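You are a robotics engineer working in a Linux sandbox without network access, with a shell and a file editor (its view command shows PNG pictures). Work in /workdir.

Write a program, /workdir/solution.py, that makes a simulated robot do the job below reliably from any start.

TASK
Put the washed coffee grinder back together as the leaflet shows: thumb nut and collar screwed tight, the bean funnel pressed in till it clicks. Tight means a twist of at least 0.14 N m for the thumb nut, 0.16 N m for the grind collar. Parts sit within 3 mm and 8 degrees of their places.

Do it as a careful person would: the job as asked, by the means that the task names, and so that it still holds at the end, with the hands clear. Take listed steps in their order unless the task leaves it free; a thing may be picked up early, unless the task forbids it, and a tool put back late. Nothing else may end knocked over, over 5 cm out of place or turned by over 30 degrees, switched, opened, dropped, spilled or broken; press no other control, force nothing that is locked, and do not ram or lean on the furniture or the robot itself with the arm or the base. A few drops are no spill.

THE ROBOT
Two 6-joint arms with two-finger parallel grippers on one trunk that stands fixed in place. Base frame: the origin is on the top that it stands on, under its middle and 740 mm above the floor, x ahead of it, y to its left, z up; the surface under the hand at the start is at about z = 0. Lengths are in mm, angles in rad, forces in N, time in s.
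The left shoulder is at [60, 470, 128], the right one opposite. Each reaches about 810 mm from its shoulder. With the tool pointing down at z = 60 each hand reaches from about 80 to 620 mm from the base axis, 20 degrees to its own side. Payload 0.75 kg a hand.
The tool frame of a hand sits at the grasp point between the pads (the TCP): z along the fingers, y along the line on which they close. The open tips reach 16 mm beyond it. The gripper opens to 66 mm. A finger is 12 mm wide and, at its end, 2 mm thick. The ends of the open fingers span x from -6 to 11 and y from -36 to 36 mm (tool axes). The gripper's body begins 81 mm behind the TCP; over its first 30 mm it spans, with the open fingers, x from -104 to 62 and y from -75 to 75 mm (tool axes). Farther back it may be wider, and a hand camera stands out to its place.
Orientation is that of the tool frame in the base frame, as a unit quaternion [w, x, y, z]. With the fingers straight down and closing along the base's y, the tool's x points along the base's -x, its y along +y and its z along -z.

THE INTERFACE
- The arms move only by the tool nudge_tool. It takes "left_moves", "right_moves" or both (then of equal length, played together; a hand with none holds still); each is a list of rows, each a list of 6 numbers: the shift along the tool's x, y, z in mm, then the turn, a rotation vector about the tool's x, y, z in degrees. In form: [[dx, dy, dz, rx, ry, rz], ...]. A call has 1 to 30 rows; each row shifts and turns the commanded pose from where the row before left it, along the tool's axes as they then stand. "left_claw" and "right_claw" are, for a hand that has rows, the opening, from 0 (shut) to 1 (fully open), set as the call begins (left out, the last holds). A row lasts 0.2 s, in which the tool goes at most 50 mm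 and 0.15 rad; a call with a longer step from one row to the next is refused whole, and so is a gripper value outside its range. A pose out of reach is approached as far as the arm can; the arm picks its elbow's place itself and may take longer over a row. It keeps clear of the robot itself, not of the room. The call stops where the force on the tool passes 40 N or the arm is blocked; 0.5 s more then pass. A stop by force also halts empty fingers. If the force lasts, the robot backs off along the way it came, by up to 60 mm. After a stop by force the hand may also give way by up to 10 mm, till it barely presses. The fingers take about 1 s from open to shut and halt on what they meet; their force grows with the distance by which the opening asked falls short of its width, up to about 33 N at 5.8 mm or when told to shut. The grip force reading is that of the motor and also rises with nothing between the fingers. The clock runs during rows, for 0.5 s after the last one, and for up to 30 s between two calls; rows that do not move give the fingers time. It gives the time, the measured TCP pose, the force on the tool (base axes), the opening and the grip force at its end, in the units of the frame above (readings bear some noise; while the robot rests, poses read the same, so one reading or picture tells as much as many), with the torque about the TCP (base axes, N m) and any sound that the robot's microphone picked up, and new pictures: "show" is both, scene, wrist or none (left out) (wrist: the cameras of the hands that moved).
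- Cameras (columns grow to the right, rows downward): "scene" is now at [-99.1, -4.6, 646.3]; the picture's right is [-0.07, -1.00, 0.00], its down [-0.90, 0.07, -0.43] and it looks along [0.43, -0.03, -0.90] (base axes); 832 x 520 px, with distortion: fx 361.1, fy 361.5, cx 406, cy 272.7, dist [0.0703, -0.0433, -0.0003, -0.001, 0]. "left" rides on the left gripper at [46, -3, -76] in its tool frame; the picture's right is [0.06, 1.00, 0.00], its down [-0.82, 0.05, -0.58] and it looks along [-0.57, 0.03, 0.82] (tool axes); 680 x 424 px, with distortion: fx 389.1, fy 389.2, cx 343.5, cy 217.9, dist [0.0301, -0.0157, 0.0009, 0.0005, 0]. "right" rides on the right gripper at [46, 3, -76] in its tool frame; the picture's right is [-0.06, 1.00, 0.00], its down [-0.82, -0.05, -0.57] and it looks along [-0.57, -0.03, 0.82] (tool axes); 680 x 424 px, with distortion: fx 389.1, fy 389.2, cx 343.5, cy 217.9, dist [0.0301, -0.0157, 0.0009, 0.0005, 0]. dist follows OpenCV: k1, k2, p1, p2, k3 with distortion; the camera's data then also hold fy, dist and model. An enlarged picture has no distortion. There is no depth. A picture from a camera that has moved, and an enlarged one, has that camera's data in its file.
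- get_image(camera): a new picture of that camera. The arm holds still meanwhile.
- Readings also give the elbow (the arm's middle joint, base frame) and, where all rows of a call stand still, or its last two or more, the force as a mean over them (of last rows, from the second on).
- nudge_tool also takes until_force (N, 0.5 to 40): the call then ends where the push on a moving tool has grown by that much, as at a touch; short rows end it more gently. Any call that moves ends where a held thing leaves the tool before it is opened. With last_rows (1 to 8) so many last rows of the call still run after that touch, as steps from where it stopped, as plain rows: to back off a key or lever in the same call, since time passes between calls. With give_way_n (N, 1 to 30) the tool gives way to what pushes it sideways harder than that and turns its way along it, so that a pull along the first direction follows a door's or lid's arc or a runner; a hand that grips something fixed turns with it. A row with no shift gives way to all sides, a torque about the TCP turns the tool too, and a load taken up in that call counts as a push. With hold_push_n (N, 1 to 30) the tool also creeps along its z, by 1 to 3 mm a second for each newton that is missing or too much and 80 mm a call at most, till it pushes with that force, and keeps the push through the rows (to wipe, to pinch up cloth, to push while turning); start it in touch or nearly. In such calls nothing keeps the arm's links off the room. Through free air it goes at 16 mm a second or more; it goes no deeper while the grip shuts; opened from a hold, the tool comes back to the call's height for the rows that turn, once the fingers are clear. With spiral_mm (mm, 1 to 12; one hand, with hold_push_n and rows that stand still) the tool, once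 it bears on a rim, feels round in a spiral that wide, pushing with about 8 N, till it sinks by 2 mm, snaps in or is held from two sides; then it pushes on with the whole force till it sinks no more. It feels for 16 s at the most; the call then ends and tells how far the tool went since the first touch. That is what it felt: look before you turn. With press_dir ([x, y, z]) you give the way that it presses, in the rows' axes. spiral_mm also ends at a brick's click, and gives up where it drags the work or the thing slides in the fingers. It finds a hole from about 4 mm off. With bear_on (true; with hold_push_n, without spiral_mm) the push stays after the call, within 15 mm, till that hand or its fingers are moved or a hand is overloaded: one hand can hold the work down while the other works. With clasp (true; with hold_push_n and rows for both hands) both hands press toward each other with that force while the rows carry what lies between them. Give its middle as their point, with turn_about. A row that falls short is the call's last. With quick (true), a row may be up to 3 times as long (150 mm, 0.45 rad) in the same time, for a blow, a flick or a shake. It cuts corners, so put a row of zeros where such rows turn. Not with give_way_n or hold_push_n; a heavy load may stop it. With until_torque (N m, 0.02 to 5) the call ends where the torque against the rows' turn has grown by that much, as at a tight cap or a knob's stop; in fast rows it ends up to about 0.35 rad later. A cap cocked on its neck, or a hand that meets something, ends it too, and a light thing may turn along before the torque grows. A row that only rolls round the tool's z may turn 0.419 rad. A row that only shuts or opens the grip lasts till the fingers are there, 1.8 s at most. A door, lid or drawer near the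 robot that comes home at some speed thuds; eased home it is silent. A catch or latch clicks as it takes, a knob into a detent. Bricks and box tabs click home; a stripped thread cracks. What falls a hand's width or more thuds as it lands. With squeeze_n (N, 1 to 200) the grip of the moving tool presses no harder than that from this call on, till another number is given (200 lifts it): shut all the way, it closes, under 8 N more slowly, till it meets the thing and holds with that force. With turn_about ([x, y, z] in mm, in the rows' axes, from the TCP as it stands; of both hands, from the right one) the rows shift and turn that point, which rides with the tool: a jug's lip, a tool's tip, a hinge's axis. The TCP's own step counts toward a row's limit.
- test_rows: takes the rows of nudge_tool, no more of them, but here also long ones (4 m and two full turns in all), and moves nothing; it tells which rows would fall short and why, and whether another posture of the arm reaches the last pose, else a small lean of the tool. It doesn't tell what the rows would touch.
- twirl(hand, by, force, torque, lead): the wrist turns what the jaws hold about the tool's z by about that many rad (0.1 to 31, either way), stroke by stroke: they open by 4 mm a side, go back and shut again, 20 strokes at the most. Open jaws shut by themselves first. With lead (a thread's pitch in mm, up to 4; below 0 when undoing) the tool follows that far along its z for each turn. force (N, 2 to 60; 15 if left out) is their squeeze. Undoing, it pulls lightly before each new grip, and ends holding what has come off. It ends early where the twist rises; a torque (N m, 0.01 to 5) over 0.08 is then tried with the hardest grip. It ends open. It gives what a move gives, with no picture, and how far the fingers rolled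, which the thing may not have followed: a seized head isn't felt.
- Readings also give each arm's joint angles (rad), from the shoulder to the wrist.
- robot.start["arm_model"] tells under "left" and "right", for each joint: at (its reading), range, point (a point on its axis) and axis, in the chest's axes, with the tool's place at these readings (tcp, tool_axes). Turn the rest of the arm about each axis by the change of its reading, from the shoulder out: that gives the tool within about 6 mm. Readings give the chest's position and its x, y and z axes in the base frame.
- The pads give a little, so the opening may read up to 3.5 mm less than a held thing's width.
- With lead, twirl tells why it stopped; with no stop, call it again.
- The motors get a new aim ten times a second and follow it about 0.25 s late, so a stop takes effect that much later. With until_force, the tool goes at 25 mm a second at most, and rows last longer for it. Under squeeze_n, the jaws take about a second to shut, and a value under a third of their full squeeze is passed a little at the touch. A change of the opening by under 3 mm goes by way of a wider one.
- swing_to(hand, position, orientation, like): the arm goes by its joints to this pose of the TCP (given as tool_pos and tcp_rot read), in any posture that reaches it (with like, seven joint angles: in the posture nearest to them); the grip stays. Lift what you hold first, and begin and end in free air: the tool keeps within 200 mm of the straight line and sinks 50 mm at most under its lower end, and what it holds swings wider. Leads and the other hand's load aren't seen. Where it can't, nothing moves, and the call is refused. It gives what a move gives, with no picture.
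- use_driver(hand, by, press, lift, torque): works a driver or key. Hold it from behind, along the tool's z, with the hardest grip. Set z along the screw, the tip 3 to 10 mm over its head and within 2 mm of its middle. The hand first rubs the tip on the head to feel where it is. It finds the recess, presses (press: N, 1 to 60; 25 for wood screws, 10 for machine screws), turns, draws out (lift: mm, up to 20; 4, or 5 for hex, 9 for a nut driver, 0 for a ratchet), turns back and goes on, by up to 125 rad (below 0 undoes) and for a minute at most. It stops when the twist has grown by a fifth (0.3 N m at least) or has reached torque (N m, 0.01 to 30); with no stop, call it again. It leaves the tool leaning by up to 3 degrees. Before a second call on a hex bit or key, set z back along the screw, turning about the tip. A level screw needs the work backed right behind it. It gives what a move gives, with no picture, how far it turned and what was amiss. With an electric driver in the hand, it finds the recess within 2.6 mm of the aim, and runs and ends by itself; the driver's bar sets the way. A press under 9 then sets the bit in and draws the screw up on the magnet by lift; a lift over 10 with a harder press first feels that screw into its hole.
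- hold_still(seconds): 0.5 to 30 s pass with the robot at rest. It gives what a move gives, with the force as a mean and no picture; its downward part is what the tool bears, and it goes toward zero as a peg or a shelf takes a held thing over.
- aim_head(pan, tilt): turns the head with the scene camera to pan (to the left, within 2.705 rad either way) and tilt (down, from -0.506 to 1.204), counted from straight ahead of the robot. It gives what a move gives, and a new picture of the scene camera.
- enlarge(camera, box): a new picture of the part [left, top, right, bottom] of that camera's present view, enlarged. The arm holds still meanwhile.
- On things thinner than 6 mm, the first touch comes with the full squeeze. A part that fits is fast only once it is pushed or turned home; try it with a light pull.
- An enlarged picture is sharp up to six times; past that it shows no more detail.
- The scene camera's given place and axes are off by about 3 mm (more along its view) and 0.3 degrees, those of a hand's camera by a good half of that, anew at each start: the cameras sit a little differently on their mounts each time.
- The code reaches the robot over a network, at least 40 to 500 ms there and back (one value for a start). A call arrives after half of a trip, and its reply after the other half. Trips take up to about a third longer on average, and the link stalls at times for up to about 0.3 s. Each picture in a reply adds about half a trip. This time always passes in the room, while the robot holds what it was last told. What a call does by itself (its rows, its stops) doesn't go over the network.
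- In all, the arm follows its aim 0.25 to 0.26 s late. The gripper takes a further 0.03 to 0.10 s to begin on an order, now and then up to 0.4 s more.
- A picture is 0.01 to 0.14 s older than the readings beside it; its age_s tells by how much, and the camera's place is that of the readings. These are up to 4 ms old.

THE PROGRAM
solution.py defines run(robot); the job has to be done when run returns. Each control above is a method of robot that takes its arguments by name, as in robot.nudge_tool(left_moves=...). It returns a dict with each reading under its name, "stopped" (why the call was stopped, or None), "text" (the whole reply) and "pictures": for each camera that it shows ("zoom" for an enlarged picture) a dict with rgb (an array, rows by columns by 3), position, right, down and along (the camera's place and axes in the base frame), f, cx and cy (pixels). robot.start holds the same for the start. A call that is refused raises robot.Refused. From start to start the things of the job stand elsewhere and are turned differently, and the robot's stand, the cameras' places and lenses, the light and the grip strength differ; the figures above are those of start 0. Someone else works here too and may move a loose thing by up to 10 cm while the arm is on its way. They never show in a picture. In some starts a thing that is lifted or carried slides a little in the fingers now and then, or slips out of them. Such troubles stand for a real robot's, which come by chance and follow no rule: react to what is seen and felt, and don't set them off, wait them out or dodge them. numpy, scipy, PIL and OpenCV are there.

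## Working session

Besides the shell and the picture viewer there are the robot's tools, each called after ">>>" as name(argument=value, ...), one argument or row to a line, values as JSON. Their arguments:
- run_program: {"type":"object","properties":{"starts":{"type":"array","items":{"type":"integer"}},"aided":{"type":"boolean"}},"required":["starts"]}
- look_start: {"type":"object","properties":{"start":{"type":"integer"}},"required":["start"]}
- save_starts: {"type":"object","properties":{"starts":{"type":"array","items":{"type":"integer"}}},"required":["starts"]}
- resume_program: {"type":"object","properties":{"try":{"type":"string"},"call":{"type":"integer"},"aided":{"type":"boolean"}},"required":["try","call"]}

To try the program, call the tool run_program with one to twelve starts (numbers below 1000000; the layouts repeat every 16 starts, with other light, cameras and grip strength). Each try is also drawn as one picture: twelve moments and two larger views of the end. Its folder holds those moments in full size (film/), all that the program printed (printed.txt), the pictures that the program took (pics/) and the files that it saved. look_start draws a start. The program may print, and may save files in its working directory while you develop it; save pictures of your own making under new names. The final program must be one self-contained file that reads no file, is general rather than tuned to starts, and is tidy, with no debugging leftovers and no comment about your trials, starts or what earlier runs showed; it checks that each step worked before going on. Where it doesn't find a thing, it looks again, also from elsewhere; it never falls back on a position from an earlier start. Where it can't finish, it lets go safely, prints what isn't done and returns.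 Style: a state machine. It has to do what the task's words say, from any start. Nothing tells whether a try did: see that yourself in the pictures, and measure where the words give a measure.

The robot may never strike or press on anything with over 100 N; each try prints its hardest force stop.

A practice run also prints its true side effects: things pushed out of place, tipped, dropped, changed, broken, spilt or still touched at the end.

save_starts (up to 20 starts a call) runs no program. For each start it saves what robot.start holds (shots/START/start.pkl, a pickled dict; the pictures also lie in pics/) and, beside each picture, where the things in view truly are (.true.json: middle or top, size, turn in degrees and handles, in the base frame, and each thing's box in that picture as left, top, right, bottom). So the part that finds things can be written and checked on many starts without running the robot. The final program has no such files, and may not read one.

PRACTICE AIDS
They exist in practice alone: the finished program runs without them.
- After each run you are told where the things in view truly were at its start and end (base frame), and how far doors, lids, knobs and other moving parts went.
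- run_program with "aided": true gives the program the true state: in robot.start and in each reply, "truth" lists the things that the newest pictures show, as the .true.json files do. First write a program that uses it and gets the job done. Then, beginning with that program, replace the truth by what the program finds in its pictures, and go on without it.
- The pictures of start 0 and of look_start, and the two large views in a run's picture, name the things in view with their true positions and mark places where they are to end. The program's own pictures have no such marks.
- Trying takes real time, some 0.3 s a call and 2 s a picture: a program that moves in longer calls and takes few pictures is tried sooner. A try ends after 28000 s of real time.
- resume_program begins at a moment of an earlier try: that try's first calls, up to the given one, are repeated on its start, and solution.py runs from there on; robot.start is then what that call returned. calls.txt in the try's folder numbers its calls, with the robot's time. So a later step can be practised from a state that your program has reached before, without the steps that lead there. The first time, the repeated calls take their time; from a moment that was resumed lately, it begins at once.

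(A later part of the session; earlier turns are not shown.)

>>> run_program(
  starts=[2,9,5,10,11,4,7],
  aided=true,
)

```text
start 2: the program ran to its end; ended at 665 s after 251 calls; force stops 0; side effects: grinder hopper is still touched; picture: runs/011_start2/film.png
truly, at the start (base frame, mm): dosing cup middle [124.0, -65.0, 31.0], turned -116.0 degrees; grounds chute middle [207.0, 467.0, 22.0], turned -85.0 degrees; sweeper wheel middle [51.0, 272.0, 5.0], turned 123.0 degrees; cone burr middle [425.0, 255.0, 11.0], turned -65.0 degrees; ring burr middle [316.0, 248.0, 12.0], turned -150.0 degrees; silicone seal middle [411.0, 386.0, 5.0], turned 34.0 degrees; finger guard middle [241.0, -254.0, 28.0], turned 114.0 degrees; funnel lid middle [471.0, -316.0, 16.0], turned 82.0 degrees; thumb nut middle [148.0, 205.0, 7.0], turned -111.0 degrees; grind collar middle [151.0, 79.0, 27.0], turned 165.0 degrees; bean funnel middle [378.0, -82.0, 40.0], turned 160.0 degrees; grinder body middle [325.0, 90.0, 99.0], turned -90.0 degrees; leaflet middle [573.0, 402.0, 133.0], turned -86.0 degrees
truly, at the end (base frame, mm): dosing cup middle [124.0, -65.0, 31.0], turned -116.0 degrees; grounds chute middle [207.0, 467.0, 22.0], turned -85.0 degrees; sweeper wheel middle [51.0, 272.0, 5.0], turned 123.0 degrees; cone burr middle [425.0, 255.0, 11.0], turned -65.0 degrees; ring burr middle [360.0, 90.0, 180.0], turned 90.0 degrees; silicone seal middle [359.0, 90.0, 200.0], turned -14.0 degrees; finger guard middle [241.0, -254.0, 28.0], turned 114.0 degrees; funnel lid middle [471.0, -316.0, 16.0], turned 82.0 degrees; thumb nut middle [360.0, 90.0, 193.0], turned -59.0 degrees; grind collar middle [360.0, 90.0, 188.0], turned 95.0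 degrees; bean funnel middle [357.0, 90.0, 281.0], turned 166.0 degrees; grinder body middle [325.0, 90.0, 99.0], turned -90.0 degrees
 [-0.1  0.1  0.1  0.4  0.5  0. ]
#223 611s    fit grinder body  0.71 n195 s1 [-0.3 -1.8 -1.9 -0.   0.1 -0.1]
#226 616s    fit silicone seal  0.91 n143 s0 [-0.1  0.   0.1  0.1  0.2  0. ]
#226 616s    fit silicone seal wide 0.92 n142 s0 [-0.1  0.   0.1  0.3  0.4  0. ]
#226 616s    fit grinder body  0.76 n223 s0 [-0.1 -0.3 -0.1  0.   0.1 -0. ]
#232 626s    aligned [  0.09  -0.15 220.78]
#232 626s -- insert
#233 628s    push 2 [ -0.03   0.25 213.72] F [10.2, -13.7, 5.8] gap 7.5
#233 628s -- let_go
#234 630s    gap 14.2 -> 14.5 0.1
#235 632s -- check
#236 633s    fit grinder body  0.75 n218 s0 [ 0.1  0.  -0.1  0.1 -0.  -0. ]
#236 633s    fit silicone seal  0.87 n98 s1 [-0.8 -0.3  0.4 -0.1 -0.3  0. ]
#236 633s    seated [ -0.62  -0.06 195.91] tilt 0.3
#236 633s    TRUTH silicone seal [-1.1  0. ] [196.0, 205.0] yaw -14.0 tilt 0
#236 633s -- choose
#236 633s ===== bean funnel left lean 24 rest None
#237 635s    gap 20.6 -> 20.3 0.0
#239 640s    fit bean funnel  0.65 n259 s1 [-0.4 -1.8 -1.  -0.1 -0.1  0.1]
#239 640s -- take
#241 643s    fit bean funnel  0.67 n327 s0 [ 0.   0.1  0.1  0.   0.  -0. ]
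#247 654s    gap 0 -> 2.9 33.2
#249 658s    fit bean funnel  0.57 n455 s0 [ 0.3  0.  -0.2  0.3 -0.3 -0.1]
#249 658s    fit bean funnel wide 0.57 n455 s0 [ 0.4  0.  -0.1  0.3 -0.3  0. ]
#249 658s -- carry
#250 663s -- align
#251 664s    fit bean funnel  0.63 n453 s0 [ 0.2  0.1 -0.1  0.1 -0.1  0. ]
#251 664s    fit bean funnel wide 0.63 n453 s0 [ 0.3  0.1 -0.1  0.2 -0.1  0. ]
#251 664s    fit grinder body  0.72 n23 s0 [ 0.9 -1.6  0.9 -0.2 -0.1 -0. ]
#251 664s TROUBLE the grinder is not where it was seen
Traceback (most recent call last):
  File "solution.py", line 1582, in job_run
    try: state=state()
               ~~~~~^^
  File "solution.py", line 1397, in align
    self.sight()
    ~~~~~~~~~~^^
  File "solution.py", line 1393, in sight
    raise Trouble("the grinder is not where it was seen")
<run_path>.Trouble: the grinder is not where it was seen

During handling of the above exception, another exception occurred:

Traceback (most recent call last):
  File "solution.py", line 1594, in run
    try: job_run(JOB)
         ~~~~~~~^^^^^
  File "solution.py", line 1586, in job_run
    state=RECOVER(j);continue
  File "solution.py", line 1618, in RECOVER
    if rig.held(arm) and j.gripping() and rig.where(part)[2,3]>40: raise Trouble('still held')
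                                                                   ^^^^^^^^^^^^^^^^^^^^^^^^^^^
<run_path>.Trouble: still held

start 9: the program ran to its end; ended at 520 s after 221 calls; force stops 0; side effects: grinder guard is still touched; picture: runs/011_start9/film.png
truly, at the start (base frame, mm): dosing cup middle [195.0, -129.0, 31.0], turned -169.0 degrees; grounds chute middle [181.0, 281.0, 22.0], turned 157.0 degrees; sweeper wheel middle [346.0, 352.0, 5.0], turned 40.0 degrees; cone burr middle [195.0, 390.0, 11.0], turned 105.0 degrees; ring burr middle [260.0, 436.0, 12.0], turned -147.0 degrees; silicone seal middle [272.0, 235.0, 5.0], turned -31.0 degrees; finger guard middle [326.0, -193.0, 28.0], turned -169.0 degrees; funnel lid middle [467.0, -346.0, 16.0], turned -175.0 degrees; thumb nut middle [369.0, 240.0, 7.0], turned 154.0 degrees; grind collar middle [434.0, 360.0, 27.0], turned 44.0 degrees; bean funnel middle [489.0, -75.0, 40.0], turned -13.0 degrees; grinder body middle [325.0, 90.0, 99.0], turned -90.0 degrees; leaflet middle [599.0, 390.0, 133.0], turned -90.0 degrees
truly, at the end (base frame, mm): dosing cup middle [195.0, -129.0, 31.0], turned -169.0 degrees; grounds chute middle [181.0, 281.0, 22.0], turned 157.0 degrees; sweeper wheel middle [346.0, 352.0, 5.0], turned 40.0 degrees; cone burr middle [195.0, 390.0, 11.0], turned 105.0 degrees; ring burr middle [361.0, 90.0, 180.0], turned 90.0 degrees; silicone seal middle [360.0, 90.0, 200.0], turned 2.0 degrees; finger guard middle [355.0, 93.0, 323.0], turned -121.0 degrees; funnel lid middle [467.0, -346.0, 16.0], turned -175.0 degrees; thumb nut middle [369.0, 240.0, 7.0], turned 154.0 degrees; grind collar middle [360.0, 90.0, 188.0], turned 44.0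 degrees; bean funnel middle [360.0, 90.0, 245.0], turned 19.0 degrees; grinder body middle [325.0, 90.0, 99.0], turned -90.0 degrees
5s -- choose
#191 452s ===== finger guard right lean 0 rest [150.   0.]
#192 453s    gap 32.0 -> 32.4 0.1
#194 458s    fit finger guard  0.71 n191 s1 [ 2.5  2.8 -2.   0.3 -0.4 -0.1]
#194 458s -- take
#196 461s    fit finger guard  0.67 n248 s0 [ 0.3 -0.  -0.1 -0.  -0.1 -0. ]
#199 466s    gap 0 -> 12.5 33.0
#201 469s    fit finger guard  0.63 n231 s0 [-0.4  0.1 -0.1 -0.   0.3 -0. ]
#201 469s    fit finger guard wide 0.63 n231 s0 [-0.5  0.1 -0.  -0.1  0.4 -0. ]
#201 469s -- set_down
#203 475s    fit finger guard  0.44 n232 s0 [ 0.2  0.1 -0.1  0.  -0.1 -0. ]
#203 475s    fit finger guard wide 0.64 n227 s1 [ 0.5  0.1 -3.1 -0.  -0.4 -0. ]
#205 479s    push 2 [-209.06  -86.29    2.16] F [1.5, 7.2, 12.2] gap 12.5
#206 480s    gap 32.0 -> 31.4 0.0
#208 484s    fit finger guard  0.70 n247 s1 [-2.3  0.5  1.4 -0.1  0.3 -0. ]
#208 484s -- choose
#209 492s ===== finger guard left lean 16 rest None
#210 493s    gap 32.0 -> 32.4 0.0
#212 501s    fit finger guard  0.78 n46 s0 [-0.8  2.2  0.9  0.3  0.1 -0. ]
#212 501s -- take
#214 504s    fit finger guard  0.64 n197 s1 [-0.3  0.6 -1.3 -0.   0.   0.1]
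#217 510s    gap 0 -> 12.5 32.6
#219 513s    fit finger guard  0.59 n268 s0 [ 0.5  0.5 -0.3 -0.2 -0.1 -0. ]
#219 513s    fit finger guard wide 0.58 n269 s0 [ 0.5  0.5 -0.5 -0.5 -0.  -0. ]
#219 513s -- carry
#220 518s -- align
#221 519s    fit finger guard  0.59 n268 s0 [ 0.   0.1 -0.   0.  -0.  -0. ]
#221 519s    fit finger guard wide 0.60 n268 s0 [ 0.   0.1 -0.1 -0.1  0.   0. ]
#221 519s    fit grinder body  0.80 n17 s1 [-2.6 -0.3 -0.4  0.   0.2 -0.2]
#221 519s TROUBLE the grinder is not where it was seen
Traceback (most recent call last):
  File "solution.py", line 1582, in job_run
    try: state=state()
               ~~~~~^^
  File "solution.py", line 1397, in align
    self.sight()
    ~~~~~~~~~~^^
  File "solution.py", line 1393, in sight
    raise Trouble("the grinder is not where it was seen")
<run_path>.Trouble: the grinder is not where it was seen

During handling of the above exception, another exception occurred:

Traceback (most recent call last):
  File "solution.py", line 1594, in run
    try: job_run(JOB)
         ~~~~~~~^^^^^
  File "solution.py", line 1586, in job_run
    state=RECOVER(j);continue
  File "solution.py", line 1618, in RECOVER
    if rig.held(arm) and j.gripping() and rig.where(part)[2,3]>40: raise Trouble('still held')
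                                                                   ^^^^^^^^^^^^^^^^^^^^^^^^^^^
<run_path>.Trouble: still held

start 5: the program ran to its end; ended at 759 s after 382 calls; force stops 0; side effects: grinder hopper is still touched; picture: runs/011_start5/film.png
truly, at the start (base frame, mm): dosing cup middle [237.0, -198.0, 31.0], turned 173.0 degrees; grounds chute middle [62.0, 93.0, 22.0], turned -110.0 degrees; sweeper wheel middle [386.0, 349.0, 5.0], turned 84.0 degrees; cone burr middle [231.0, 163.0, 11.0], turned -90.0 degrees; ring burr middle [273.0, 360.0, 12.0], turned -95.0 degrees; silicone seal middle [264.0, 436.0, 5.0], turned -64.0 degrees; finger guard middle [167.0, -294.0, 28.0], turned -40.0 degrees; funnel lid middle [413.0, -288.0, 16.0], turned 124.0 degrees; thumb nut middle [136.0, 358.0, 7.0], turned 17.0 degrees; grind collar middle [289.0, 241.0, 27.0], turned 92.0 degrees; bean funnel middle [358.0, -116.0, 40.0], turned -89.0 degrees; grinder body middle [275.0, 40.0, 99.0], turned -90.0 degrees; leaflet middle [533.0, 333.0, 133.0], turned -89.0 degrees
truly, at the end (base frame, mm): dosing cup middle [237.0, -198.0, 31.0], turned 173.0 degrees; grounds chute middle [62.0, 93.0, 22.0], turned -110.0 degrees; sweeper wheel middle [310.0, 41.0, 160.0], turned 90.0 degrees; cone burr middle [309.0, 41.0, 175.0], turned -90.0 degrees; ring burr middle [310.0, 40.0, 180.0], turned -88.0 degrees; silicone seal middle [310.0, 39.0, 200.0], turned -120.0 degrees; finger guard middle [167.0, -294.0, 28.0], turned -40.0 degrees; funnel lid middle [413.0, -288.0, 16.0], turned 124.0 degrees; thumb nut middle [310.0, 40.0, 193.0], turned -109.0 degrees; grind collar middle [310.0, 40.0, 188.0], turned 119.0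 degrees; bean funnel middle [308.0, 40.0, 270.0], turned -87.0 degrees; grinder body middle [275.0, 40.0, 99.0], turned -90.0 degrees; leaflet middle [533.0, 333.0, 133.0], turned -89.0 degrees
 n37 s0 [-1.3 -0.  -0.2  0.   0.1 -0. ]
#355 716s    fit silicone seal  0.73 n151 s1 [-0.1 -0.1  0.3 -0.2  0.  -0. ]
#355 716s    fit silicone seal wide 0.83 n153 s0 [-0.2 -0.2  0.7 -0.9 -0.2 -0. ]
#355 716s    fit grinder body  0.99 n41 s0 [ 0.4 -0.4  0.  -0.  -0.   0. ]
#363 725s    aligned [ -0.76   0.8  220.63]
#363 725s -- insert
#364 727s    push 2 [  0.37  -0.53 214.61] F [8.6, -13.9, 7.3] gap 7.4
#365 728s    push 2 [  0.41  -0.68 214.49] F [-2.1, 3.4, 1.7] gap 7.4
#365 728s -- let_go
#366 730s    gap 14.2 -> 14.4 0.1
#367 732s -- check
#368 733s    fit grinder body  0.91 n54 s0 [ 0.1  0.4 -0.1  0.1 -0.   0. ]
#368 733s    fit silicone seal  0.74 n132 s0 [ 0.   0.1  1.4 -0.4  0.2  0. ]
#368 733s    seated [  0.05  -0.04 196.97] tilt 0.4
#368 733s    TRUTH silicone seal [-0.1 -1. ] [196.0, 205.0] yaw -120.0 tilt 0
#368 733s -- choose
#369 737s ===== bean funnel right lean 32 rest None
#370 738s    gap 20.6 -> 21.0 0.0
#372 743s    fit bean funnel  0.63 n214 s1 [-2.8 -0.5  1.9 -0.   0.3 -0.1]
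#372 743s -- take
#374 745s    fit bean funnel  0.63 n243 s0 [ 0.1 -0.  -0.1 -0.1 -0.  -0. ]
#378 750s    gap 0 -> 2.4 22.8
#380 752s    fit bean funnel  0.45 n355 s1 [ 1.9 -0.1 -0.4 -0.4 -0.8 -0.1]
#380 752s    fit bean funnel wide 0.46 n355 s1 [ 3.1 -0.1  0.5  0.3 -0.9  0.3]
#380 752s -- carry
#381 758s -- align
#382 759s    fit bean funnel  0.44 n353 s2 [ 0.3  0.3 -0.4  0.2 -0.2 -0. ]
#382 759s    fit bean funnel wide 0.61 n350 s1 [ 0.8  0.4 -0.3  1.1  0.7  0.3]
#382 759s    fit grinder body  0.69 n1 s0 [ 0.1  1.   0.6  0.1 -0.   0. ]
#382 759s TROUBLE the grinder is not where it was seen
Traceback (most recent call last):
  File "solution.py", line 1582, in job_run
    try: state=state()
               ~~~~~^^
  File "solution.py", line 1397, in align
    self.sight()
    ~~~~~~~~~~^^
  File "solution.py", line 1393, in sight
    raise Trouble("the grinder is not where it was seen")
<run_path>.Trouble: the grinder is not where it was seen

During handling of the above exception, another exception occurred:

Traceback (most recent call last):
  File "solution.py", line 1594, in run
    try: job_run(JOB)
         ~~~~~~~^^^^^
  File "solution.py", line 1586, in job_run
    state=RECOVER(j);continue
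  File "solution.py", line 1618, in RECOVER
    if rig.held(arm) and j.gripping() and rig.where(part)[2,3]>40: raise Trouble('still held')
                                                                   ^^^^^^^^^^^^^^^^^^^^^^^^^^^
<run_path>.Trouble: still held

start 10: the program ran to its end; ended at 284 s after 144 calls; force stops 0; side effects: grinder hopper is still touched; picture: runs/011_start10/film.png
truly, at the start (base frame, mm): dosing cup middle [268.0, -103.0, 31.0], turned 152.0 degrees; grounds chute middle [423.0, 232.0, 22.0], turned -26.0 degrees; sweeper wheel middle [437.0, 387.0, 5.0], turned 98.0 degrees; cone burr middle [60.0, 201.0, 11.0], turned -91.0 degrees; ring burr middle [345.0, 221.0, 12.0], turned 77.0 degrees; silicone seal middle [346.0, 365.0, 5.0], turned -52.0 degrees; finger guard middle [140.0, -208.0, 28.0], turned -23.0 degrees; funnel lid middle [379.0, -254.0, 16.0], turned -11.0 degrees; thumb nut middle [230.0, 320.0, 7.0], turned 69.0 degrees; grind collar middle [226.0, 226.0, 27.0], turned -144.0 degrees; bean funnel middle [562.0, -165.0, 40.0], turned 161.0 degrees; grinder body middle [325.0, 40.0, 99.0], turned -90.0 degrees; leaflet middle [584.0, 377.0, 133.0], turned -89.0 degrees
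truly, at the end (base frame, mm): dosing cup middle [268.0, -103.0, 31.0], turned 152.0 degrees; grounds chute middle [423.0, 232.0, 22.0], turned -26.0 degrees; sweeper wheel middle [437.0, 387.0, 5.0], turned 98.0 degrees; cone burr middle [60.0, 201.0, 11.0], turned -91.0 degrees; ring burr middle [345.0, 221.0, 12.0], turned 77.0 degrees; silicone seal middle [359.0, 40.0, 200.0], turned -121.0 degrees; finger guard middle [140.0, -208.0, 28.0], turned -23.0 degrees; funnel lid middle [379.0, -254.0, 16.0], turned -11.0 degrees; thumb nut middle [230.0, 320.0, 7.0], turned 69.0 degrees; grind collar middle [360.0, 40.0, 188.0], turned -105.0 degrees; bean funnel middle [359.0, 42.0, 277.0], turned 165.0 degrees; grinder body middle [325.0, 40.0, 99.0], turned -90.0 degrees; leaflet middle [584.0, 377.0, 133.0], turned -89.0 degrees
92 n149 s0 [-0.1 -0.2  0.1 -0.5  0.9  0. ]
#120 246s    fit grinder body  0.74 n187 s1 [-0.1 -0.5 -2.9  0.2  0.2 -0.1]
#123 250s    fit silicone seal  0.90 n150 s1 [-0.1 -0.1  0.1 -0.3  0.3  0. ]
#123 250s    fit silicone seal wide 0.92 n149 s0 [-0.2 -0.3  0.2 -0.7  0.6  0. ]
#123 250s    fit grinder body  0.75 n207 s1 [ 0.4 -0.5  0.3 -0.  -0.  -0.1]
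#124 252s    aligned [ -0.08   0.26 219.82]
#124 252s -- insert
#125 253s    push 2 [  0.17   0.18 212.28] F [10.0, -16.2, 7.0] gap 7.5
#125 253s -- let_go
#126 254s    gap 14.2 -> 14.6 0.1
#127 256s -- check
#128 256s    fit grinder body  0.77 n212 s0 [-0.1  0.3 -0.2  0.   0.   0. ]
#128 256s    fit silicone seal  0.86 n123 s1 [ 0.3 -0.7  0.2 -0.2 -0.3  0. ]
#128 256s    seated [ -0.6    0.09 195.7 ] tilt 0.4
#128 256s    TRUTH silicone seal [-1.1  0. ] [196.0, 205.0] yaw -121.0 tilt 0
#128 256s -- choose
#129 261s ===== bean funnel right lean 32 rest None
#130 262s    gap 20.6 -> 21.1 0.0
#132 267s    fit bean funnel  0.48 n205 s1 [-0.5  1.9  1.3  0.1  0.1  0.1]
#132 267s -- take
#134 269s    fit bean funnel  0.53 n269 s0 [-0.1  0.   0.2  0.1  0.   0.1]
#140 276s    gap 0 -> 3.1 32.7
#142 279s    fit bean funnel  0.49 n396 s0 [ 0.4  0.1 -0.2 -0.  -0.1  0.1]
#142 279s    fit bean funnel wide 0.49 n395 s0 [ 0.4  0.2 -0.2 -0.  -0.1  0.1]
#142 279s -- carry
#143 283s -- align
#144 284s    fit bean funnel  0.60 n396 s0 [-0. -0. -0.  0.  0. -0.]
#144 284s    fit bean funnel wide 0.61 n397 s0 [-0. -0. -0.  0.  0. -0.]
#144 284s    fit grinder body  0.52 n4 s0 [-0.7 -0.7 -0.6 -0.1  0.1  0. ]
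#144 284s TROUBLE the grinder is not where it was seen
Traceback (most recent call last):
  File "solution.py", line 1582, in job_run
    try: state=state()
               ~~~~~^^
  File "solution.py", line 1397, in align
    self.sight()
    ~~~~~~~~~~^^
  File "solution.py", line 1393, in sight
    raise Trouble("the grinder is not where it was seen")
<run_path>.Trouble: the grinder is not where it was seen

During handling of the above exception, another exception occurred:

Traceback (most recent call last):
  File "solution.py", line 1594, in run
    try: job_run(JOB)
         ~~~~~~~^^^^^
  File "solution.py", line 1586, in job_run
    state=RECOVER(j);continue
  File "solution.py", line 1618, in RECOVER
    if rig.held(arm) and j.gripping() and rig.where(part)[2,3]>40: raise Trouble('still held')
                                                                   ^^^^^^^^^^^^^^^^^^^^^^^^^^^
<run_path>.Trouble: still held

start 11: the program ran to its end; ended at 132 s after 69 calls; force stops 0; side effects: grinder collar is still touched; picture: runs/011_start11/film.png
truly, at the start (base frame, mm): dosing cup middle [182.0, -301.0, 31.0], turned -69.0 degrees; grounds chute middle [347.0, 143.0, 22.0], turned -102.0 degrees; sweeper wheel middle [393.0, 76.0, 5.0], turned 109.0 degrees; cone burr middle [140.0, 340.0, 11.0], turned -36.0 degrees; ring burr middle [371.0, 350.0, 12.0], turned 76.0 degrees; silicone seal middle [288.0, 210.0, 5.0], turned 5.0 degrees; finger guard middle [220.0, -398.0, 28.0], turned 42.0 degrees; funnel lid middle [399.0, -406.0, 16.0], turned 117.0 degrees; thumb nut middle [20.0, 141.0, 7.0], turned 2.0 degrees; grind collar middle [189.0, 193.0, 27.0], turned 99.0 degrees; bean funnel middle [465.0, -225.0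, 40.0], turned -85.0 degrees; grinder body middle [275.0, -60.0, 99.0], turned -90.0 degrees; leaflet middle [549.0, 240.0, 133.0], turned -90.0 degrees
truly, at the end (base frame, mm): dosing cup middle [182.0, -301.0, 31.0], turned -69.0 degrees; grounds chute middle [347.0, 143.0, 22.0], turned -102.0 degrees; sweeper wheel middle [393.0, 76.0, 5.0], turned 109.0 degrees; cone burr middle [140.0, 340.0, 11.0], turned -36.0 degrees; ring burr middle [311.0, -60.0, 180.0], turned 90.0 degrees; silicone seal middle [288.0, 210.0, 5.0], turned 5.0 degrees; finger guard middle [220.0, -398.0, 28.0], turned 42.0 degrees; funnel lid middle [399.0, -406.0, 16.0], turned 117.0 degrees; thumb nut middle [20.0, 141.0, 7.0], turned 2.0 degrees; grind collar middle [310.0, -59.0, 246.0], turned 120.0 degrees; bean funnel middle [465.0, -225.0, 40.0], turned -85.0 degrees; grinder body middle [275.0, -60.0, 99.0], turned -90.0 degrees; leaflet middle [549.0, 240.0, 133.0], turned -90.0 degrees; syrup pump middle [395.0, 870.0, 94.0], turned -90.0 degrees
[ 1.3  1.9 -1.9  0.3  0.   0.2]
#41 80s    fit ring burr  0.76 n238 s0 [0.1 0.1 0.1 0.  0.  0. ]
#41 80s    fit ring burr wide 0.78 n239 s0 [0.2 0.2 0.3 0.1 0.  0.3]
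#41 80s    fit grinder body  0.71 n173 s0 [ 0.5 -0.2 -0.1  0.  -0.1  0. ]
#48 89s    aligned [  0.19   0.38 182.99]
#48 89s -- insert
#49 91s    push 2 [ -0.73  -1.33 176.54] F [4.8, -12.0, 1.4] gap 42.8
#50 92s    push 2 [  0.59  -0.61 172.46] F [4.4, -11.2, 3.6] gap 42.8
#51 94s    push 2 [  0.54  -0.71 170.74] F [4.8, -12.5, 3.8] gap 42.8
#51 94s -- let_go
#52 96s    gap 50.8 -> 50.7 0.1
#53 98s -- check
#54 99s    fit grinder body  0.83 n176 s0 [ 0.1  0.1 -0.3  0.1 -0.   0. ]
#54 99s    fit ring burr  0.78 n158 s0 [ 0.1 -0.2  0.8  0.3 -0.   0. ]
#54 99s    seated [  0.12   0.04 168.84] tilt 0.3
#54 99s    TRUTH ring burr [0.9 0. ] [168.0, 191.0] yaw 90.0 tilt 0
#54 99s -- choose
#55 104s ===== grind collar right lean 32 rest None
#56 106s    gap 66.0 -> 66.0 0.1
#58 113s    fit grind collar  0.97 n103 s2 [-4.  -3.8  0.3 -0.3  0.3  0. ]
#58 113s -- take
#60 115s    fit grind collar  0.79 n298 s1 [-0.6 -0.6  0.2 -0.  -0.   0. ]
#65 124s    gap 0 -> 57.8 26.8
#67 127s    fit grind collar  0.76 n323 s0 [ 0.6 -0.1  0.2  0.3 -0.2  0.2]
#67 127s    fit grind collar wide 0.76 n323 s0 [ 0.6 -0.1  0.2  0.3 -0.2  0. ]
#67 127s -- carry
#68 131s -- align
#69 132s    fit grind collar  0.78 n324 s0 [-0.1  0.1  0.   0.   0.   0. ]
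#69 132s    fit grind collar wide 0.79 n323 s0 [-0.3  0.1  0.   0.   0.1 -0. ]
#69 132s    fit grinder body  0.91 n15 s1 [ 0.5  2.3  1.6  0.3 -0.1  0.1]
#69 132s TROUBLE the grinder is not where it was seen
Traceback (most recent call last):
  File "solution.py", line 1582, in job_run
    try: state=state()
               ~~~~~^^
  File "solution.py", line 1397, in align
    self.sight()
    ~~~~~~~~~~^^
  File "solution.py", line 1393, in sight
    raise Trouble("the grinder is not where it was seen")
<run_path>.Trouble: the grinder is not where it was seen

During handling of the above exception, another exception occurred:

Traceback (most recent call last):
  File "solution.py", line 1594, in run
    try: job_run(JOB)
         ~~~~~~~^^^^^
  File "solution.py", line 1586, in job_run
    state=RECOVER(j);continue
  File "solution.py", line 1618, in RECOVER
    if rig.held(arm) and j.gripping() and rig.where(part)[2,3]>40: raise Trouble('still held')
                                                                   ^^^^^^^^^^^^^^^^^^^^^^^^^^^
<run_path>.Trouble: still held

start 4: the program ran to its end; ended at 97 s after 49 calls; force stops 0; side effects: none; picture: runs/011_start4/film.png
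truly, at the start (base frame, mm): dosing cup middle [454.0, -151.0, 31.0], turned 12.0 degrees; grounds chute middle [459.0, 175.0, 22.0], turned 152.0 degrees; sweeper wheel middle [495.0, 292.0, 5.0], turned -60.0 degrees; cone burr middle [175.0, 322.0, 11.0], turned -142.0 degrees; ring burr middle [213.0, 128.0, 12.0], turned 21.0 degrees; silicone seal middle [275.0, 384.0, 5.0], turned -28.0 degrees; finger guard middle [248.0, -295.0, 28.0], turned -84.0 degrees; funnel lid middle [366.0, -338.0, 16.0], turned -2.0 degrees; thumb nut middle [144.0, 219.0, 7.0], turned 26.0 degrees; grind collar middle [346.0, 279.0, 27.0], turned 100.0 degrees; bean funnel middle [327.0, -127.0, 40.0], turned -26.0 degrees; grinder body middle [375.0, 40.0, 99.0], turned -90.0 degrees
truly, at the end (base frame, mm): dosing cup middle [454.0, -151.0, 31.0], turned 12.0 degrees; grounds chute middle [459.0, 175.0, 22.0], turned 152.0 degrees; sweeper wheel middle [495.0, 292.0, 5.0], turned -60.0 degrees; cone burr middle [175.0, 322.0, 11.0], turned -142.0 degrees; ring burr middle [213.0, 128.0, 12.0], turned 21.0 degrees; finger guard middle [248.0, -295.0, 28.0], turned -84.0 degrees; funnel lid middle [366.0, -338.0, 16.0], turned -2.0 degrees; thumb nut middle [144.0, 219.0, 7.0], turned 26.0 degrees; grind collar middle [346.0, 279.0, 27.0], turned 100.0 degrees; bean funnel middle [327.0, -127.0, 40.0], turned -26.0 degrees; grinder body middle [375.0, 40.0, 99.0], turned -90.0 degrees
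#0 0s -- survey
#4 10s -- calibrate
#6 14s    fit grinder body  0.81 n568 s3 [-9.6 -7.9 -0.7 -0.3 -0.1 -5.3]
#7 15s    gap 36 -> 36.0 0.2
#9 18s    fit grinder body  0.81 n472 s1 [ 2.4 -0.8 -0.4 -0.1 -0.1 -0. ]
#10 19s    gap 36 -> 36.0 0.0
#13 29s    fit grinder body  0.82 n617 s7 [-14.3   3.5   0.1   0.1   0.7   7.8]
#14 30s    gap 36 -> 36.0 0.1
#16 33s    fit grinder body  0.83 n474 s0 [ 0.3 -0.8 -0.2 -0.1 -0.  -0.1]
#17 34s    gap 36 -> 36.0 0.0
#17 34s left dq [-5.37 -1.74 -2.75 -0.1  11.21 93.93] cam [ 49.02  -1.09 -79.32 -28.14 -26.39  83.66]
#17 34s right dq [  7.82   0.04   0.89 -10.14  -5.42 126.67] cam [ 49.94   2.34 -79.16 -26.76 -28.47  90.28]
#17 34s -- choose
#18 39s ===== thumb nut left lean 16 rest None
#19 40s    gap 43.0 -> 43.0 0.1
#21 44s    fit thumb nut  0.91 n17 s0 [-0.2  0.5 -0.2  0.   0.   0. ]
#21 44s TROUBLE the thumb nut is not where it was seen
#22 45s    gap 66 -> 65.9 0.0
#25 51s refound [144.0, 219.0, 7.0] 0 [0.0, 14.0]
#25 51s -- choose
#25 51s ===== thumb nut left lean 16 rest None
#26 52s    gap 43.0 -> 43.0 0.0
#28 57s    fit thumb nut  0.96 n12 s0 [-0.1  0.5 -0.2  0.1  0.   0. ]
#28 57s TROUBLE the thumb nut is not where it was seen
#29 58s    gap 66 -> 65.9 0.0
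#32 65s refound [144.0, 219.0, 7.0] 0 [0.0, 14.0]
#32 65s -- choose
#32 65s ===== thumb nut left lean 16 rest None
#33 66s    gap 43.0 -> 43.0 0.0
#35 70s    fit thumb nut  0.95 n14 s0 [-0.   0.6 -0.2  0.1  0.   0. ]
#35 70s TROUBLE the thumb nut is not where it was seen
#36 72s    gap 66 -> 65.9 0.1
#39 77s refound [144.0, 219.0, 7.0] 0 [0.0, 14.0]
#39 77s -- choose
#39 77s ===== thumb nut left lean 16 rest None
#40 79s    gap 43.0 -> 43.0 0.0
#42 83s    fit thumb nut  0.96 n12 s0 [-0.   0.6 -0.2  0.1  0.   0. ]
#42 83s TROUBLE the thumb nut is not where it was seen
#43 85s    gap 66 -> 65.9 0.1
#46 91s refound [144.0, 219.0, 7.0] 0 [0.0, 14.0]
#46 91s -- choose
#46 91s ===== thumb nut left lean 16 rest None
#47 92s    gap 43.0 -> 43.0 0.0
#49 97s    fit thumb nut  0.97 n9 s0 [-0.2  0.6 -0.3  0.1  0.   0. ]
#49 97s TROUBLE the thumb nut is not where it was seen
Traceback (most recent call last):
  File "solution.py", line 1594, in run
    try: job_run(JOB)
         ~~~~~~~^^^^^
  File "solution.py", line 1582, in job_run
    try: state=state()
               ~~~~~^^
  File "solution.py", line 1323, in approach
    raise Trouble("the " + part.name + " is not where it was seen")
<run_path>.Trouble: the thumb nut is not where it was seen

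start 7: the program ran to its end; ended at 138 s after 48 calls; force stops 0; side effects: none; picture: runs/011_start7/film.png
truly, at the start (base frame, mm): dosing cup middle [345.0, -242.0, 31.0], turned 33.0 degrees; grounds chute middle [473.0, 176.0, 22.0], turned 104.0 degrees; sweeper wheel middle [494.0, 303.0, 5.0], turned 122.0 degrees; cone burr middle [365.0, 178.0, 11.0], turned -77.0 degrees; ring burr middle [347.0, 86.0, 12.0], turned 33.0 degrees; silicone seal middle [269.0, 332.0, 5.0], turned 71.0 degrees; finger guard middle [200.0, -274.0, 28.0], turned -1.0 degrees; funnel lid middle [330.0, -505.0, 16.0], turned -86.0 degrees; thumb nut middle [395.0, 237.0, 7.0], turned -178.0 degrees; grind collar middle [134.0, 64.0, 27.0], turned 64.0 degrees; bean funnel middle [485.0, -269.0, 40.0], turned -2.0 degrees; grinder body middle [375.0, -60.0, 99.0], turned -90.0 degrees
truly, at the end (base frame, mm): dosing cup middle [345.0, -242.0, 31.0], turned 33.0 degrees; grounds chute middle [473.0, 176.0, 22.0], turned 104.0 degrees; sweeper wheel middle [494.0, 303.0, 5.0], turned 122.0 degrees; cone burr middle [365.0, 178.0, 11.0], turned -77.0 degrees; ring burr middle [347.0, 86.0, 12.0], turned 33.0 degrees; silicone seal middle [269.0, 332.0, 5.0], turned 71.0 degrees; finger guard middle [200.0, -274.0, 28.0], turned -1.0 degrees; funnel lid middle [330.0, -505.0, 16.0], turned -86.0 degrees; thumb nut middle [395.0, 237.0, 7.0], turned -178.0 degrees; grind collar middle [134.0, 64.0, 27.0], turned 64.0 degrees; bean funnel middle [485.0, -269.0, 40.0], turned -2.0 degrees; grinder body middle [375.0, -60.0, 99.0], turned -90.0 degrees; leaflet middle [649.0, 240.0, 133.0], turned -90.0 degrees
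#0 0s -- survey
#4 10s -- calibrate
#6 17s    fit grinder body  0.72 n515 s2 [  5.1 -13.8   2.2  -1.3  -1.1   1.5]
#7 18s    gap 36 -> 36.0 0.0
#9 22s    fit grinder body  0.80 n340 s0 [-0.5  0.1 -0.4 -0.   0.   0.1]
#10 23s    gap 36 -> 36.0 0.0
#13 33s    fit grinder body  0.77 n613 s4 [-8.  18.8  4.5  2.1 -0.4  3.4]
#14 35s    gap 36 -> 36.0 0.2
#16 38s    fit grinder body  0.74 n443 s1 [ 1.9 -0.6 -0.3 -0.  -0.1 -0.1]
#17 40s    gap 36 -> 36.0 0.0
#17 40s left dq [-10.88  -0.35  -6.31   2.61  36.94 -25.24] cam [ 45.37  -2.45 -76.23 -28.05 -26.51  83.61]
#17 40s right dq [ -3.79   9.56 -12.92 -16.45  35.67  55.98] cam [ 46.13   2.54 -77.41 -26.77 -28.59  90.27]
#17 40s -- choose
#17 40s ===== ring burr right lean 32 rest None
#18 43s    gap 61.8 -> 61.9 0.0
#20 48s    fit ring burr  0.00 n0 s0 [ 0.  0.  0.  0.  0. -0.]
#20 48s TROUBLE the ring burr is not where it was seen
#21 49s    gap 66 -> 66.0 0.1
#24 58s refound [347.0, 86.0, 12.0] 0 [0.0, 23.0]
#24 58s -- choose
#24 58s ===== ring burr right lean 32 rest None
#25 62s    gap 61.8 -> 61.9 0.0
#27 70s    fit ring burr  0.96 n14 s0 [-1.4 -1.4 -1.7 -0.2  0.3 -0. ]
#27 70s TROUBLE the ring burr is not where it was seen
#28 72s    gap 66 -> 66.0 0.0
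#31 81s refound [347.0, 86.0, 12.0] 0 [0.0, 23.0]
#31 81s -- choose
#31 81s ===== ring burr right lean 32 rest None
#32 85s    gap 61.8 -> 61.9 0.2
#34 92s    fit ring burr  0.99 n8 s0 [-1.6 -2.  -2.1 -0.3  0.4 -0.1]
#34 92s TROUBLE the ring burr is not where it was seen
#35 94s    gap 66 -> 66.0 0.2
#38 103s refound [347.0, 86.0, 12.0] 0 [0.0, 23.0]
#38 103s -- choose
#38 103s ===== ring burr right lean 32 rest None
#39 108s    gap 61.8 -> 61.9 0.0
#41 115s    fit ring burr  0.00 n0 s0 [ 0.  0.  0.  0.  0. -0.]
#41 115s TROUBLE the ring burr is not where it was seen
#42 117s    gap 66 -> 66.0 0.0
#45 126s refound [347.0, 86.0, 12.0] 0 [0.0, 23.0]
#45 126s -- choose
#45 126s ===== ring burr right lean 32 rest None
#46 130s    gap 61.8 -> 61.9 0.1
#48 137s    fit ring burr  0.00 n0 s0 [ 0.  0.  0.  0.  0. -0.]
#48 137s TROUBLE the ring burr is not where it was seen
Traceback (most recent call last):
  File "solution.py", line 1594, in run
    try: job_run(JOB)
         ~~~~~~~^^^^^
  File "solution.py", line 1582, in job_run
    try: state=state()
               ~~~~~^^
  File "solution.py", line 1323, in approach
    raise Trouble("the " + part.name + " is not where it was seen")
<run_path>.Trouble: the ring burr is not where it was seen
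```

```bash
cd /workdir; f(){ grep -vE "fit |-- (screw|regrip)|gap [0-9.]* ->" | sed 's/  */ /g; s/\[ /[/g' | cut -c1-175; }; sed -n '/===== thumb nut/,/===== ring/p' runs/011_start2/printed.txt | f | grep -v "TRUTH" | tail -22;  sed -n '/===== thumb nut/,/===== ring/p' runs/011_start2/printed.txt | grep TRUTH | awk '{print $1,$(NF-5),$(NF-2)}' | tr '\n' ';'; echo; sed -n '/===== grind collar/,/===== sil/p' runs/011_start2/printed.txt | f | grep -v "TRUTH"| tail -32;  sed -n '/===== grind collar/,/===== sil/p' runs/011_start2/printed.txt | grep TRUTH | awk '{print $1,$(NF-5),$(NF-2)}' | tr '\n' ';'
```

```text
#60 162s stroke -5.82 [0.11 -0.18 192.5 ] M [-0.19, -0.22, 0.04] F [0.6, 0.2, -4.3] lag [-0. -21. -4. 3. 3. -10.] gap 22.3
#68 196s stroke -5.81 [0.16 -0.25 191.71] M [0.2, 0.01, 0.07] F [11.9, -14.8, 4.0] lag [3. -28. 10. 6. -3. -13.] gap 23.8
#76 228s stroke -5.81 [0.2 -0.31 190.91] M [0.22, 0.11, 0.03] F [10.8, -13.8, 3.2] lag [2. -28. 14. 4. -8. -10.] gap 22.3
#83 258s stroke -5.71 [0.22 -0.36 189.97] M [0.13, 0.07, 0.04] F [4.6, -6.2, -0.5] lag [5. -24. 8. 4. -8. -8.] gap 22.3
#91 290s stroke -5.68 [0.24 -0.42 189.17] M [0.08, 0.02, 0.27] F [2.6, -5.9, -1.3] lag [0. -26. 8. 3. -4. -29.] gap 22.3
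 #98 nudge_tool !! {'stopped': 'stopped in row 5 (left hand): the torque grew by the amount asked; the commanded pose is now the measured one'}
#98 310s stroke -0.26 [0.26 -0.46 188.29] M [-0.08, -0.14, -0.23] F [-1.5, 1.5, -0.4] lag [0. 0. 0. 0. 0. 0.] gap 22.3
#98 310s -- tighten
#99 312s M [-0.09, -0.11, -0.23] F [-1.3, 2.9, -0.1] lag [-0. 0. -0. 0. 0. -2.] gap 22.3
#100 313s more 0 roll 2.603 M [0.0, -0.16, 0.02] F [-0.1, -0.5, 0.0] lag [2. -3. 2. 2. 1. -34.] gap 22.3
#101 315s more 1 roll 2.588 M [0.17, 0.26, 0.24] F [6.8, -8.6, 6.2] lag [2. -3. 2. 1. 1. -60.] gap 22.3
#102 317s more 2 roll 2.559 M [0.26, 0.17, 0.37] F [5.7, -9.8, 6.0] lag [2. -2. -0. 1. 4. -71.] gap 22.3
#103 319s more 3 roll 2.527 M [0.24, 0.22, 0.5] F [5.7, -8.2, 5.7] lag [2. -1. -1. -0. 5. -79.] gap 22.3
#104 320s more 4 roll 2.496 M [-0.2, -0.08, 0.48] F [-2.2, 0.6, -0.4] lag [2. -1. -3. -1. 6. -88.] gap 22.6
#105 322s more 5 roll 2.454 M [-0.14, 0.01, 0.53] F [-0.9, 0.8, -0.2] lag [2. -1. -2. -1. 6. -86.] gap 22.9
#106 324s more 6 roll 2.409 M [-0.13, 0.03, 0.46] F [-1.0, -0.3, -0.2] lag [1. -2. -1. 1. 7. -81.] gap 23.2
#107 326s more 7 roll 2.368 M [-0.22, -0.07, 0.38] F [-5.0, 5.0, -0.9] lag [1. -1. -2. 0. 9. -81.] gap 23.2
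#107 326s -- let_go
#109 330s -- check
#110 331s seated [-0.01 -0.18 187.67] tilt 0.5
#110 331s -- choose
#110 331s ===== ring burr left lean 0 rest None
#41 [192.0, -59.0;#51 [192.0, 97.0;#58 [191.0, 123.0;#66 [190.0, 165.0;#74 [189.0, -173.0;#81 [188.0, -147.0;#89 [187.0, -102.0;#97 [186.0, -55.0;#99 [186.0, -59.0;#100 [186.0, -59.0;#101 [186.0, -59.0;#102 [186.0, -60.0;#103 [186.0, -60.0;#104 [186.0, -60.0;#105 [186.0, -60.0;#106 [186.0, -60.0;#107 [186.0, -60.0;#110 [186.0, -59.0;
#152 416s -- carry
#153 420s -- align
#158 429s aligned [0.27 0.2 181.35]
#158 429s -- insert
#159 431s push 2 [0.55 0.45 176.2 ] F [9.9, -14.2, 4.8] gap 57.7
#160 434s push 2 [-0.23 0.62 171.28] F [9.7, -12.2, 2.8] gap 57.4
#161 435s push 2 [-0.04 0.42 171.19] F [9.4, -11.3, 7.1] gap 57.4
#162 438s push 2 [0.54 0.12 171.16] F [3.6, -4.9, 11.6] gap 57.4
#162 438s -- blocked
#162 438s BLOCKED [0.54 0.12 171.16]
#163 440s [-0.03 0.2 170.94]
#163 440s -- start_thread
#165 448s stroke -3.29 [-0. -0. 169.94] M [0.32, 0.17, 0.08] F [11.0, -15.4, 4.2] lag [-1. -16. -5. -1. 10. -37.] gap 57.4
#175 484s stroke -5.82 [-0.01 -0.03 170.13] M [0.6, -0.07, 0.08] F [11.9, -15.1, 4.1] lag [-1. -20. -1. 4. 4. -37.] gap 57.4
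#184 517s stroke -5.82 [-0.02 -0.07 167.99] M [0.5, -0.09, 0.08] F [9.7, -13.8, 2.9] lag [0. -21. -4. 4. 4. -39.] gap 58.0
 #194 nudge_tool !! {'stopped': 'stopped in row 21 (left hand): the torque grew by the amount asked; the commanded pose is now the measured one'}
#194 553s stroke -5.41 [-0.01 -0.13 165.19] M [0.16, -0.09, 0.03] F [0.0, 0.6, -0.2] lag [0. 0. 0. 0. 0. 0.] gap 58.3
#194 553s -- tighten
#195 554s M [0.14, -0.12, 0.06] F [-0.7, 1.0, -0.8] lag [0. 0. 0. 0. 0. 0.] gap 58.3
#196 556s more 0 roll -2.510 M [0.25, 0.11, 0.63] F [7.0, -10.5, -0.5] lag [-0. -20. 1. 4. 2. -69.] gap 58.3
#197 558s more 1 roll -2.523 M [-0.14, -0.11, 0.82] F [4.3, -8.2, -0.9] lag [-0. -20. 1. 4. 3. -96.] gap 58.3
#198 560s more 2 roll -2.583 M [-0.2, -0.23, 0.74] F [1.2, -3.9, -0.3] lag [-0. -19. 1. 2. 1. -76.] gap 58.3
#199 562s more 3 roll -2.637 M [-0.19, -0.17, 0.59] F [1.7, -4.2, -1.8] lag [-0. -19. 0. 2. 0. -63.] gap 58.3
#200 564s more 4 roll -2.697 M [-0.24, -0.2, 0.37] F [2.1, -3.2, -0.9] lag [-0. -18. 0. 2. -1. -43.] gap 57.7
#201 565s more 5 roll -2.719 M [-0.03, 0.0, 0.55] F [4.1, -7.4, 0.0] lag [0. -18. 0. 1. 1. -61.] gap 57.4
#202 567s more 6 roll -2.734 M [-0.19, -0.15, 0.8] F [3.8, -7.1, 0.3] lag [-0. -18. 0. 1. 0. -86.] gap 57.4
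#203 569s more 7 roll -2.759 M [0.0, -0.17, 0.96] F [3.3, -8.1, -0.3] lag [0. -18. -0. 0. 1. -101.] gap 57.4
#203 569s -- let_go
#205 573s -- check
#206 575s seated [0.18 -0.18 162.45] tilt 0.2
#206 575s -- choose
#206 575s ===== silicone seal left lean 0 rest None
#163 [170.0, -179.0;#163 [170.0, -179.0;#173 [169.0, -7.0;#182 [166.0, 19.0;#192 [164.0, 45.0;#195 [161.0, 95.0;#196 [161.0, 95.0;#197 [161.0, 95.0;#198 [161.0, 95.0;#199 [161.0, 95.0;#200 [161.0, 95.0;#201 [161.0, 95.0;#202 [161.0, 95.0;#203 [161.0, 95.0;#206 [161.0, 95.0;
```

```bash
cd /workdir && f(){ grep -vE "fit |-- (screw|regrip)|gap [0-9.]* ->" | sed 's/  */ /g; s/\[ /[/g' | cut -c1-150; }; sed -n '/===== bean funnel/,/===== finger/p' runs/011_start9/printed.txt | f | tail -24; grep -h -E "=====|sound" runs/011_start{2,5,9,10}/printed.txt | cut -c1-100 | tr '\n' ';'
```

```text
#165 388s -- carry
#166 393s -- align
#177 411s aligned [-0.62 0.79 219.72]
#177 411s -- insert
#178 413s push 2 [0.62 -0.32 215.63] F [9.2, -12.5, 7.0] gap 2.6
#179 415s push 2 [0.33 -0.46 211.1 ] F [8.5, -13.0, 7.3] gap 2.6
#180 417s push 2 [0.07 -0.48 207.58] F [8.2, -12.8, 7.2] gap 2.6
#181 419s push 2 [-0. -0.68 206.23] F [7.0, -11.5, 7.2] gap 2.6
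 #182 nudge_tool !! {'heard': 'snap'}
#182 421s push 2 [-0.21 -0.52 205.39] F [8.0, -12.3, 9.8] gap 2.6
#183 425s push 2 [-0.21 -1.29 205.51] F [4.1, -6.9, 15.4] gap 2.6
#184 429s push 2 [0.22 -1.86 205.91] F [3.5, -5.6, 18.1] gap 2.6
#185 433s push 3 [0.06 -2.05 205.72] F [2.2, -4.1, 19.2] gap 2.6
#186 438s push 3 [0.49 -2.42 206.18] F [4.0, -6.8, 21.1] gap 2.6
#186 438s -- blocked
#186 438s BLOCKED [0.49 -2.42 206.18]
#187 439s TRUTH bean funnel [-0.1 0. ] [205.0, 285.0] yaw 19.0 tilt 0
#187 439s [-0.39 0.1 204.81]
#187 439s -- let_go
#189 444s -- check
#190 445s seated [-0.04 -0.19 204.4 ] tilt 0.0
#190 445s TRUTH bean funnel [-0.1 0. ] [205.0, 285.0] yaw 19.0 tilt 0
#190 445s -- choose
#191 452s ===== finger guard right lean 0 rest [150. 0.]
#18 46s ===== thumb nut left lean 0 rest None;#110 331s ===== ring burr left lean 0 rest None;#138 391s ===== grind collar left lean 0 rest None;#206 575s ===== silicone seal left lean 0 rest None;#236 633s ===== bean funnel left lean 24 rest None;#18 34s ===== sweeper wheel left lean 8 rest None;#27 48s ===== sweeper wheel left lean 8 rest None;#52 90s ===== cone burr left lean 8 rest None;#81 137s ===== thumb nut left lean -20 rest None;#244 487s ===== ring burr left lean 8 rest None;#275 536s ===== grind collar left lean 8 rest None;#335 683s ===== silicone seal left lean 8 rest None;#369 737s ===== bean funnel right lean 32 rest None;#18 42s ===== ring burr left lean 0 rest None;#39 82s ===== grind collar left lean 8 rest None;#94 246s ===== silicone seal left lean 0 rest None;#124 305s ===== bean funnel right lean 0 rest [110. 120.];#151 363s ===== bean funnel left lean 8 rest None;#191 452s ===== finger guard right lean 0 rest [150.   0.];#209 492s ===== finger guard left lean 16 rest None;#18 35s ===== grind collar left lean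 16 rest None;#104 218s ===== silicone seal left lean 8 rest None;#129 261s ===== bean funnel right lean 32 rest None;
```

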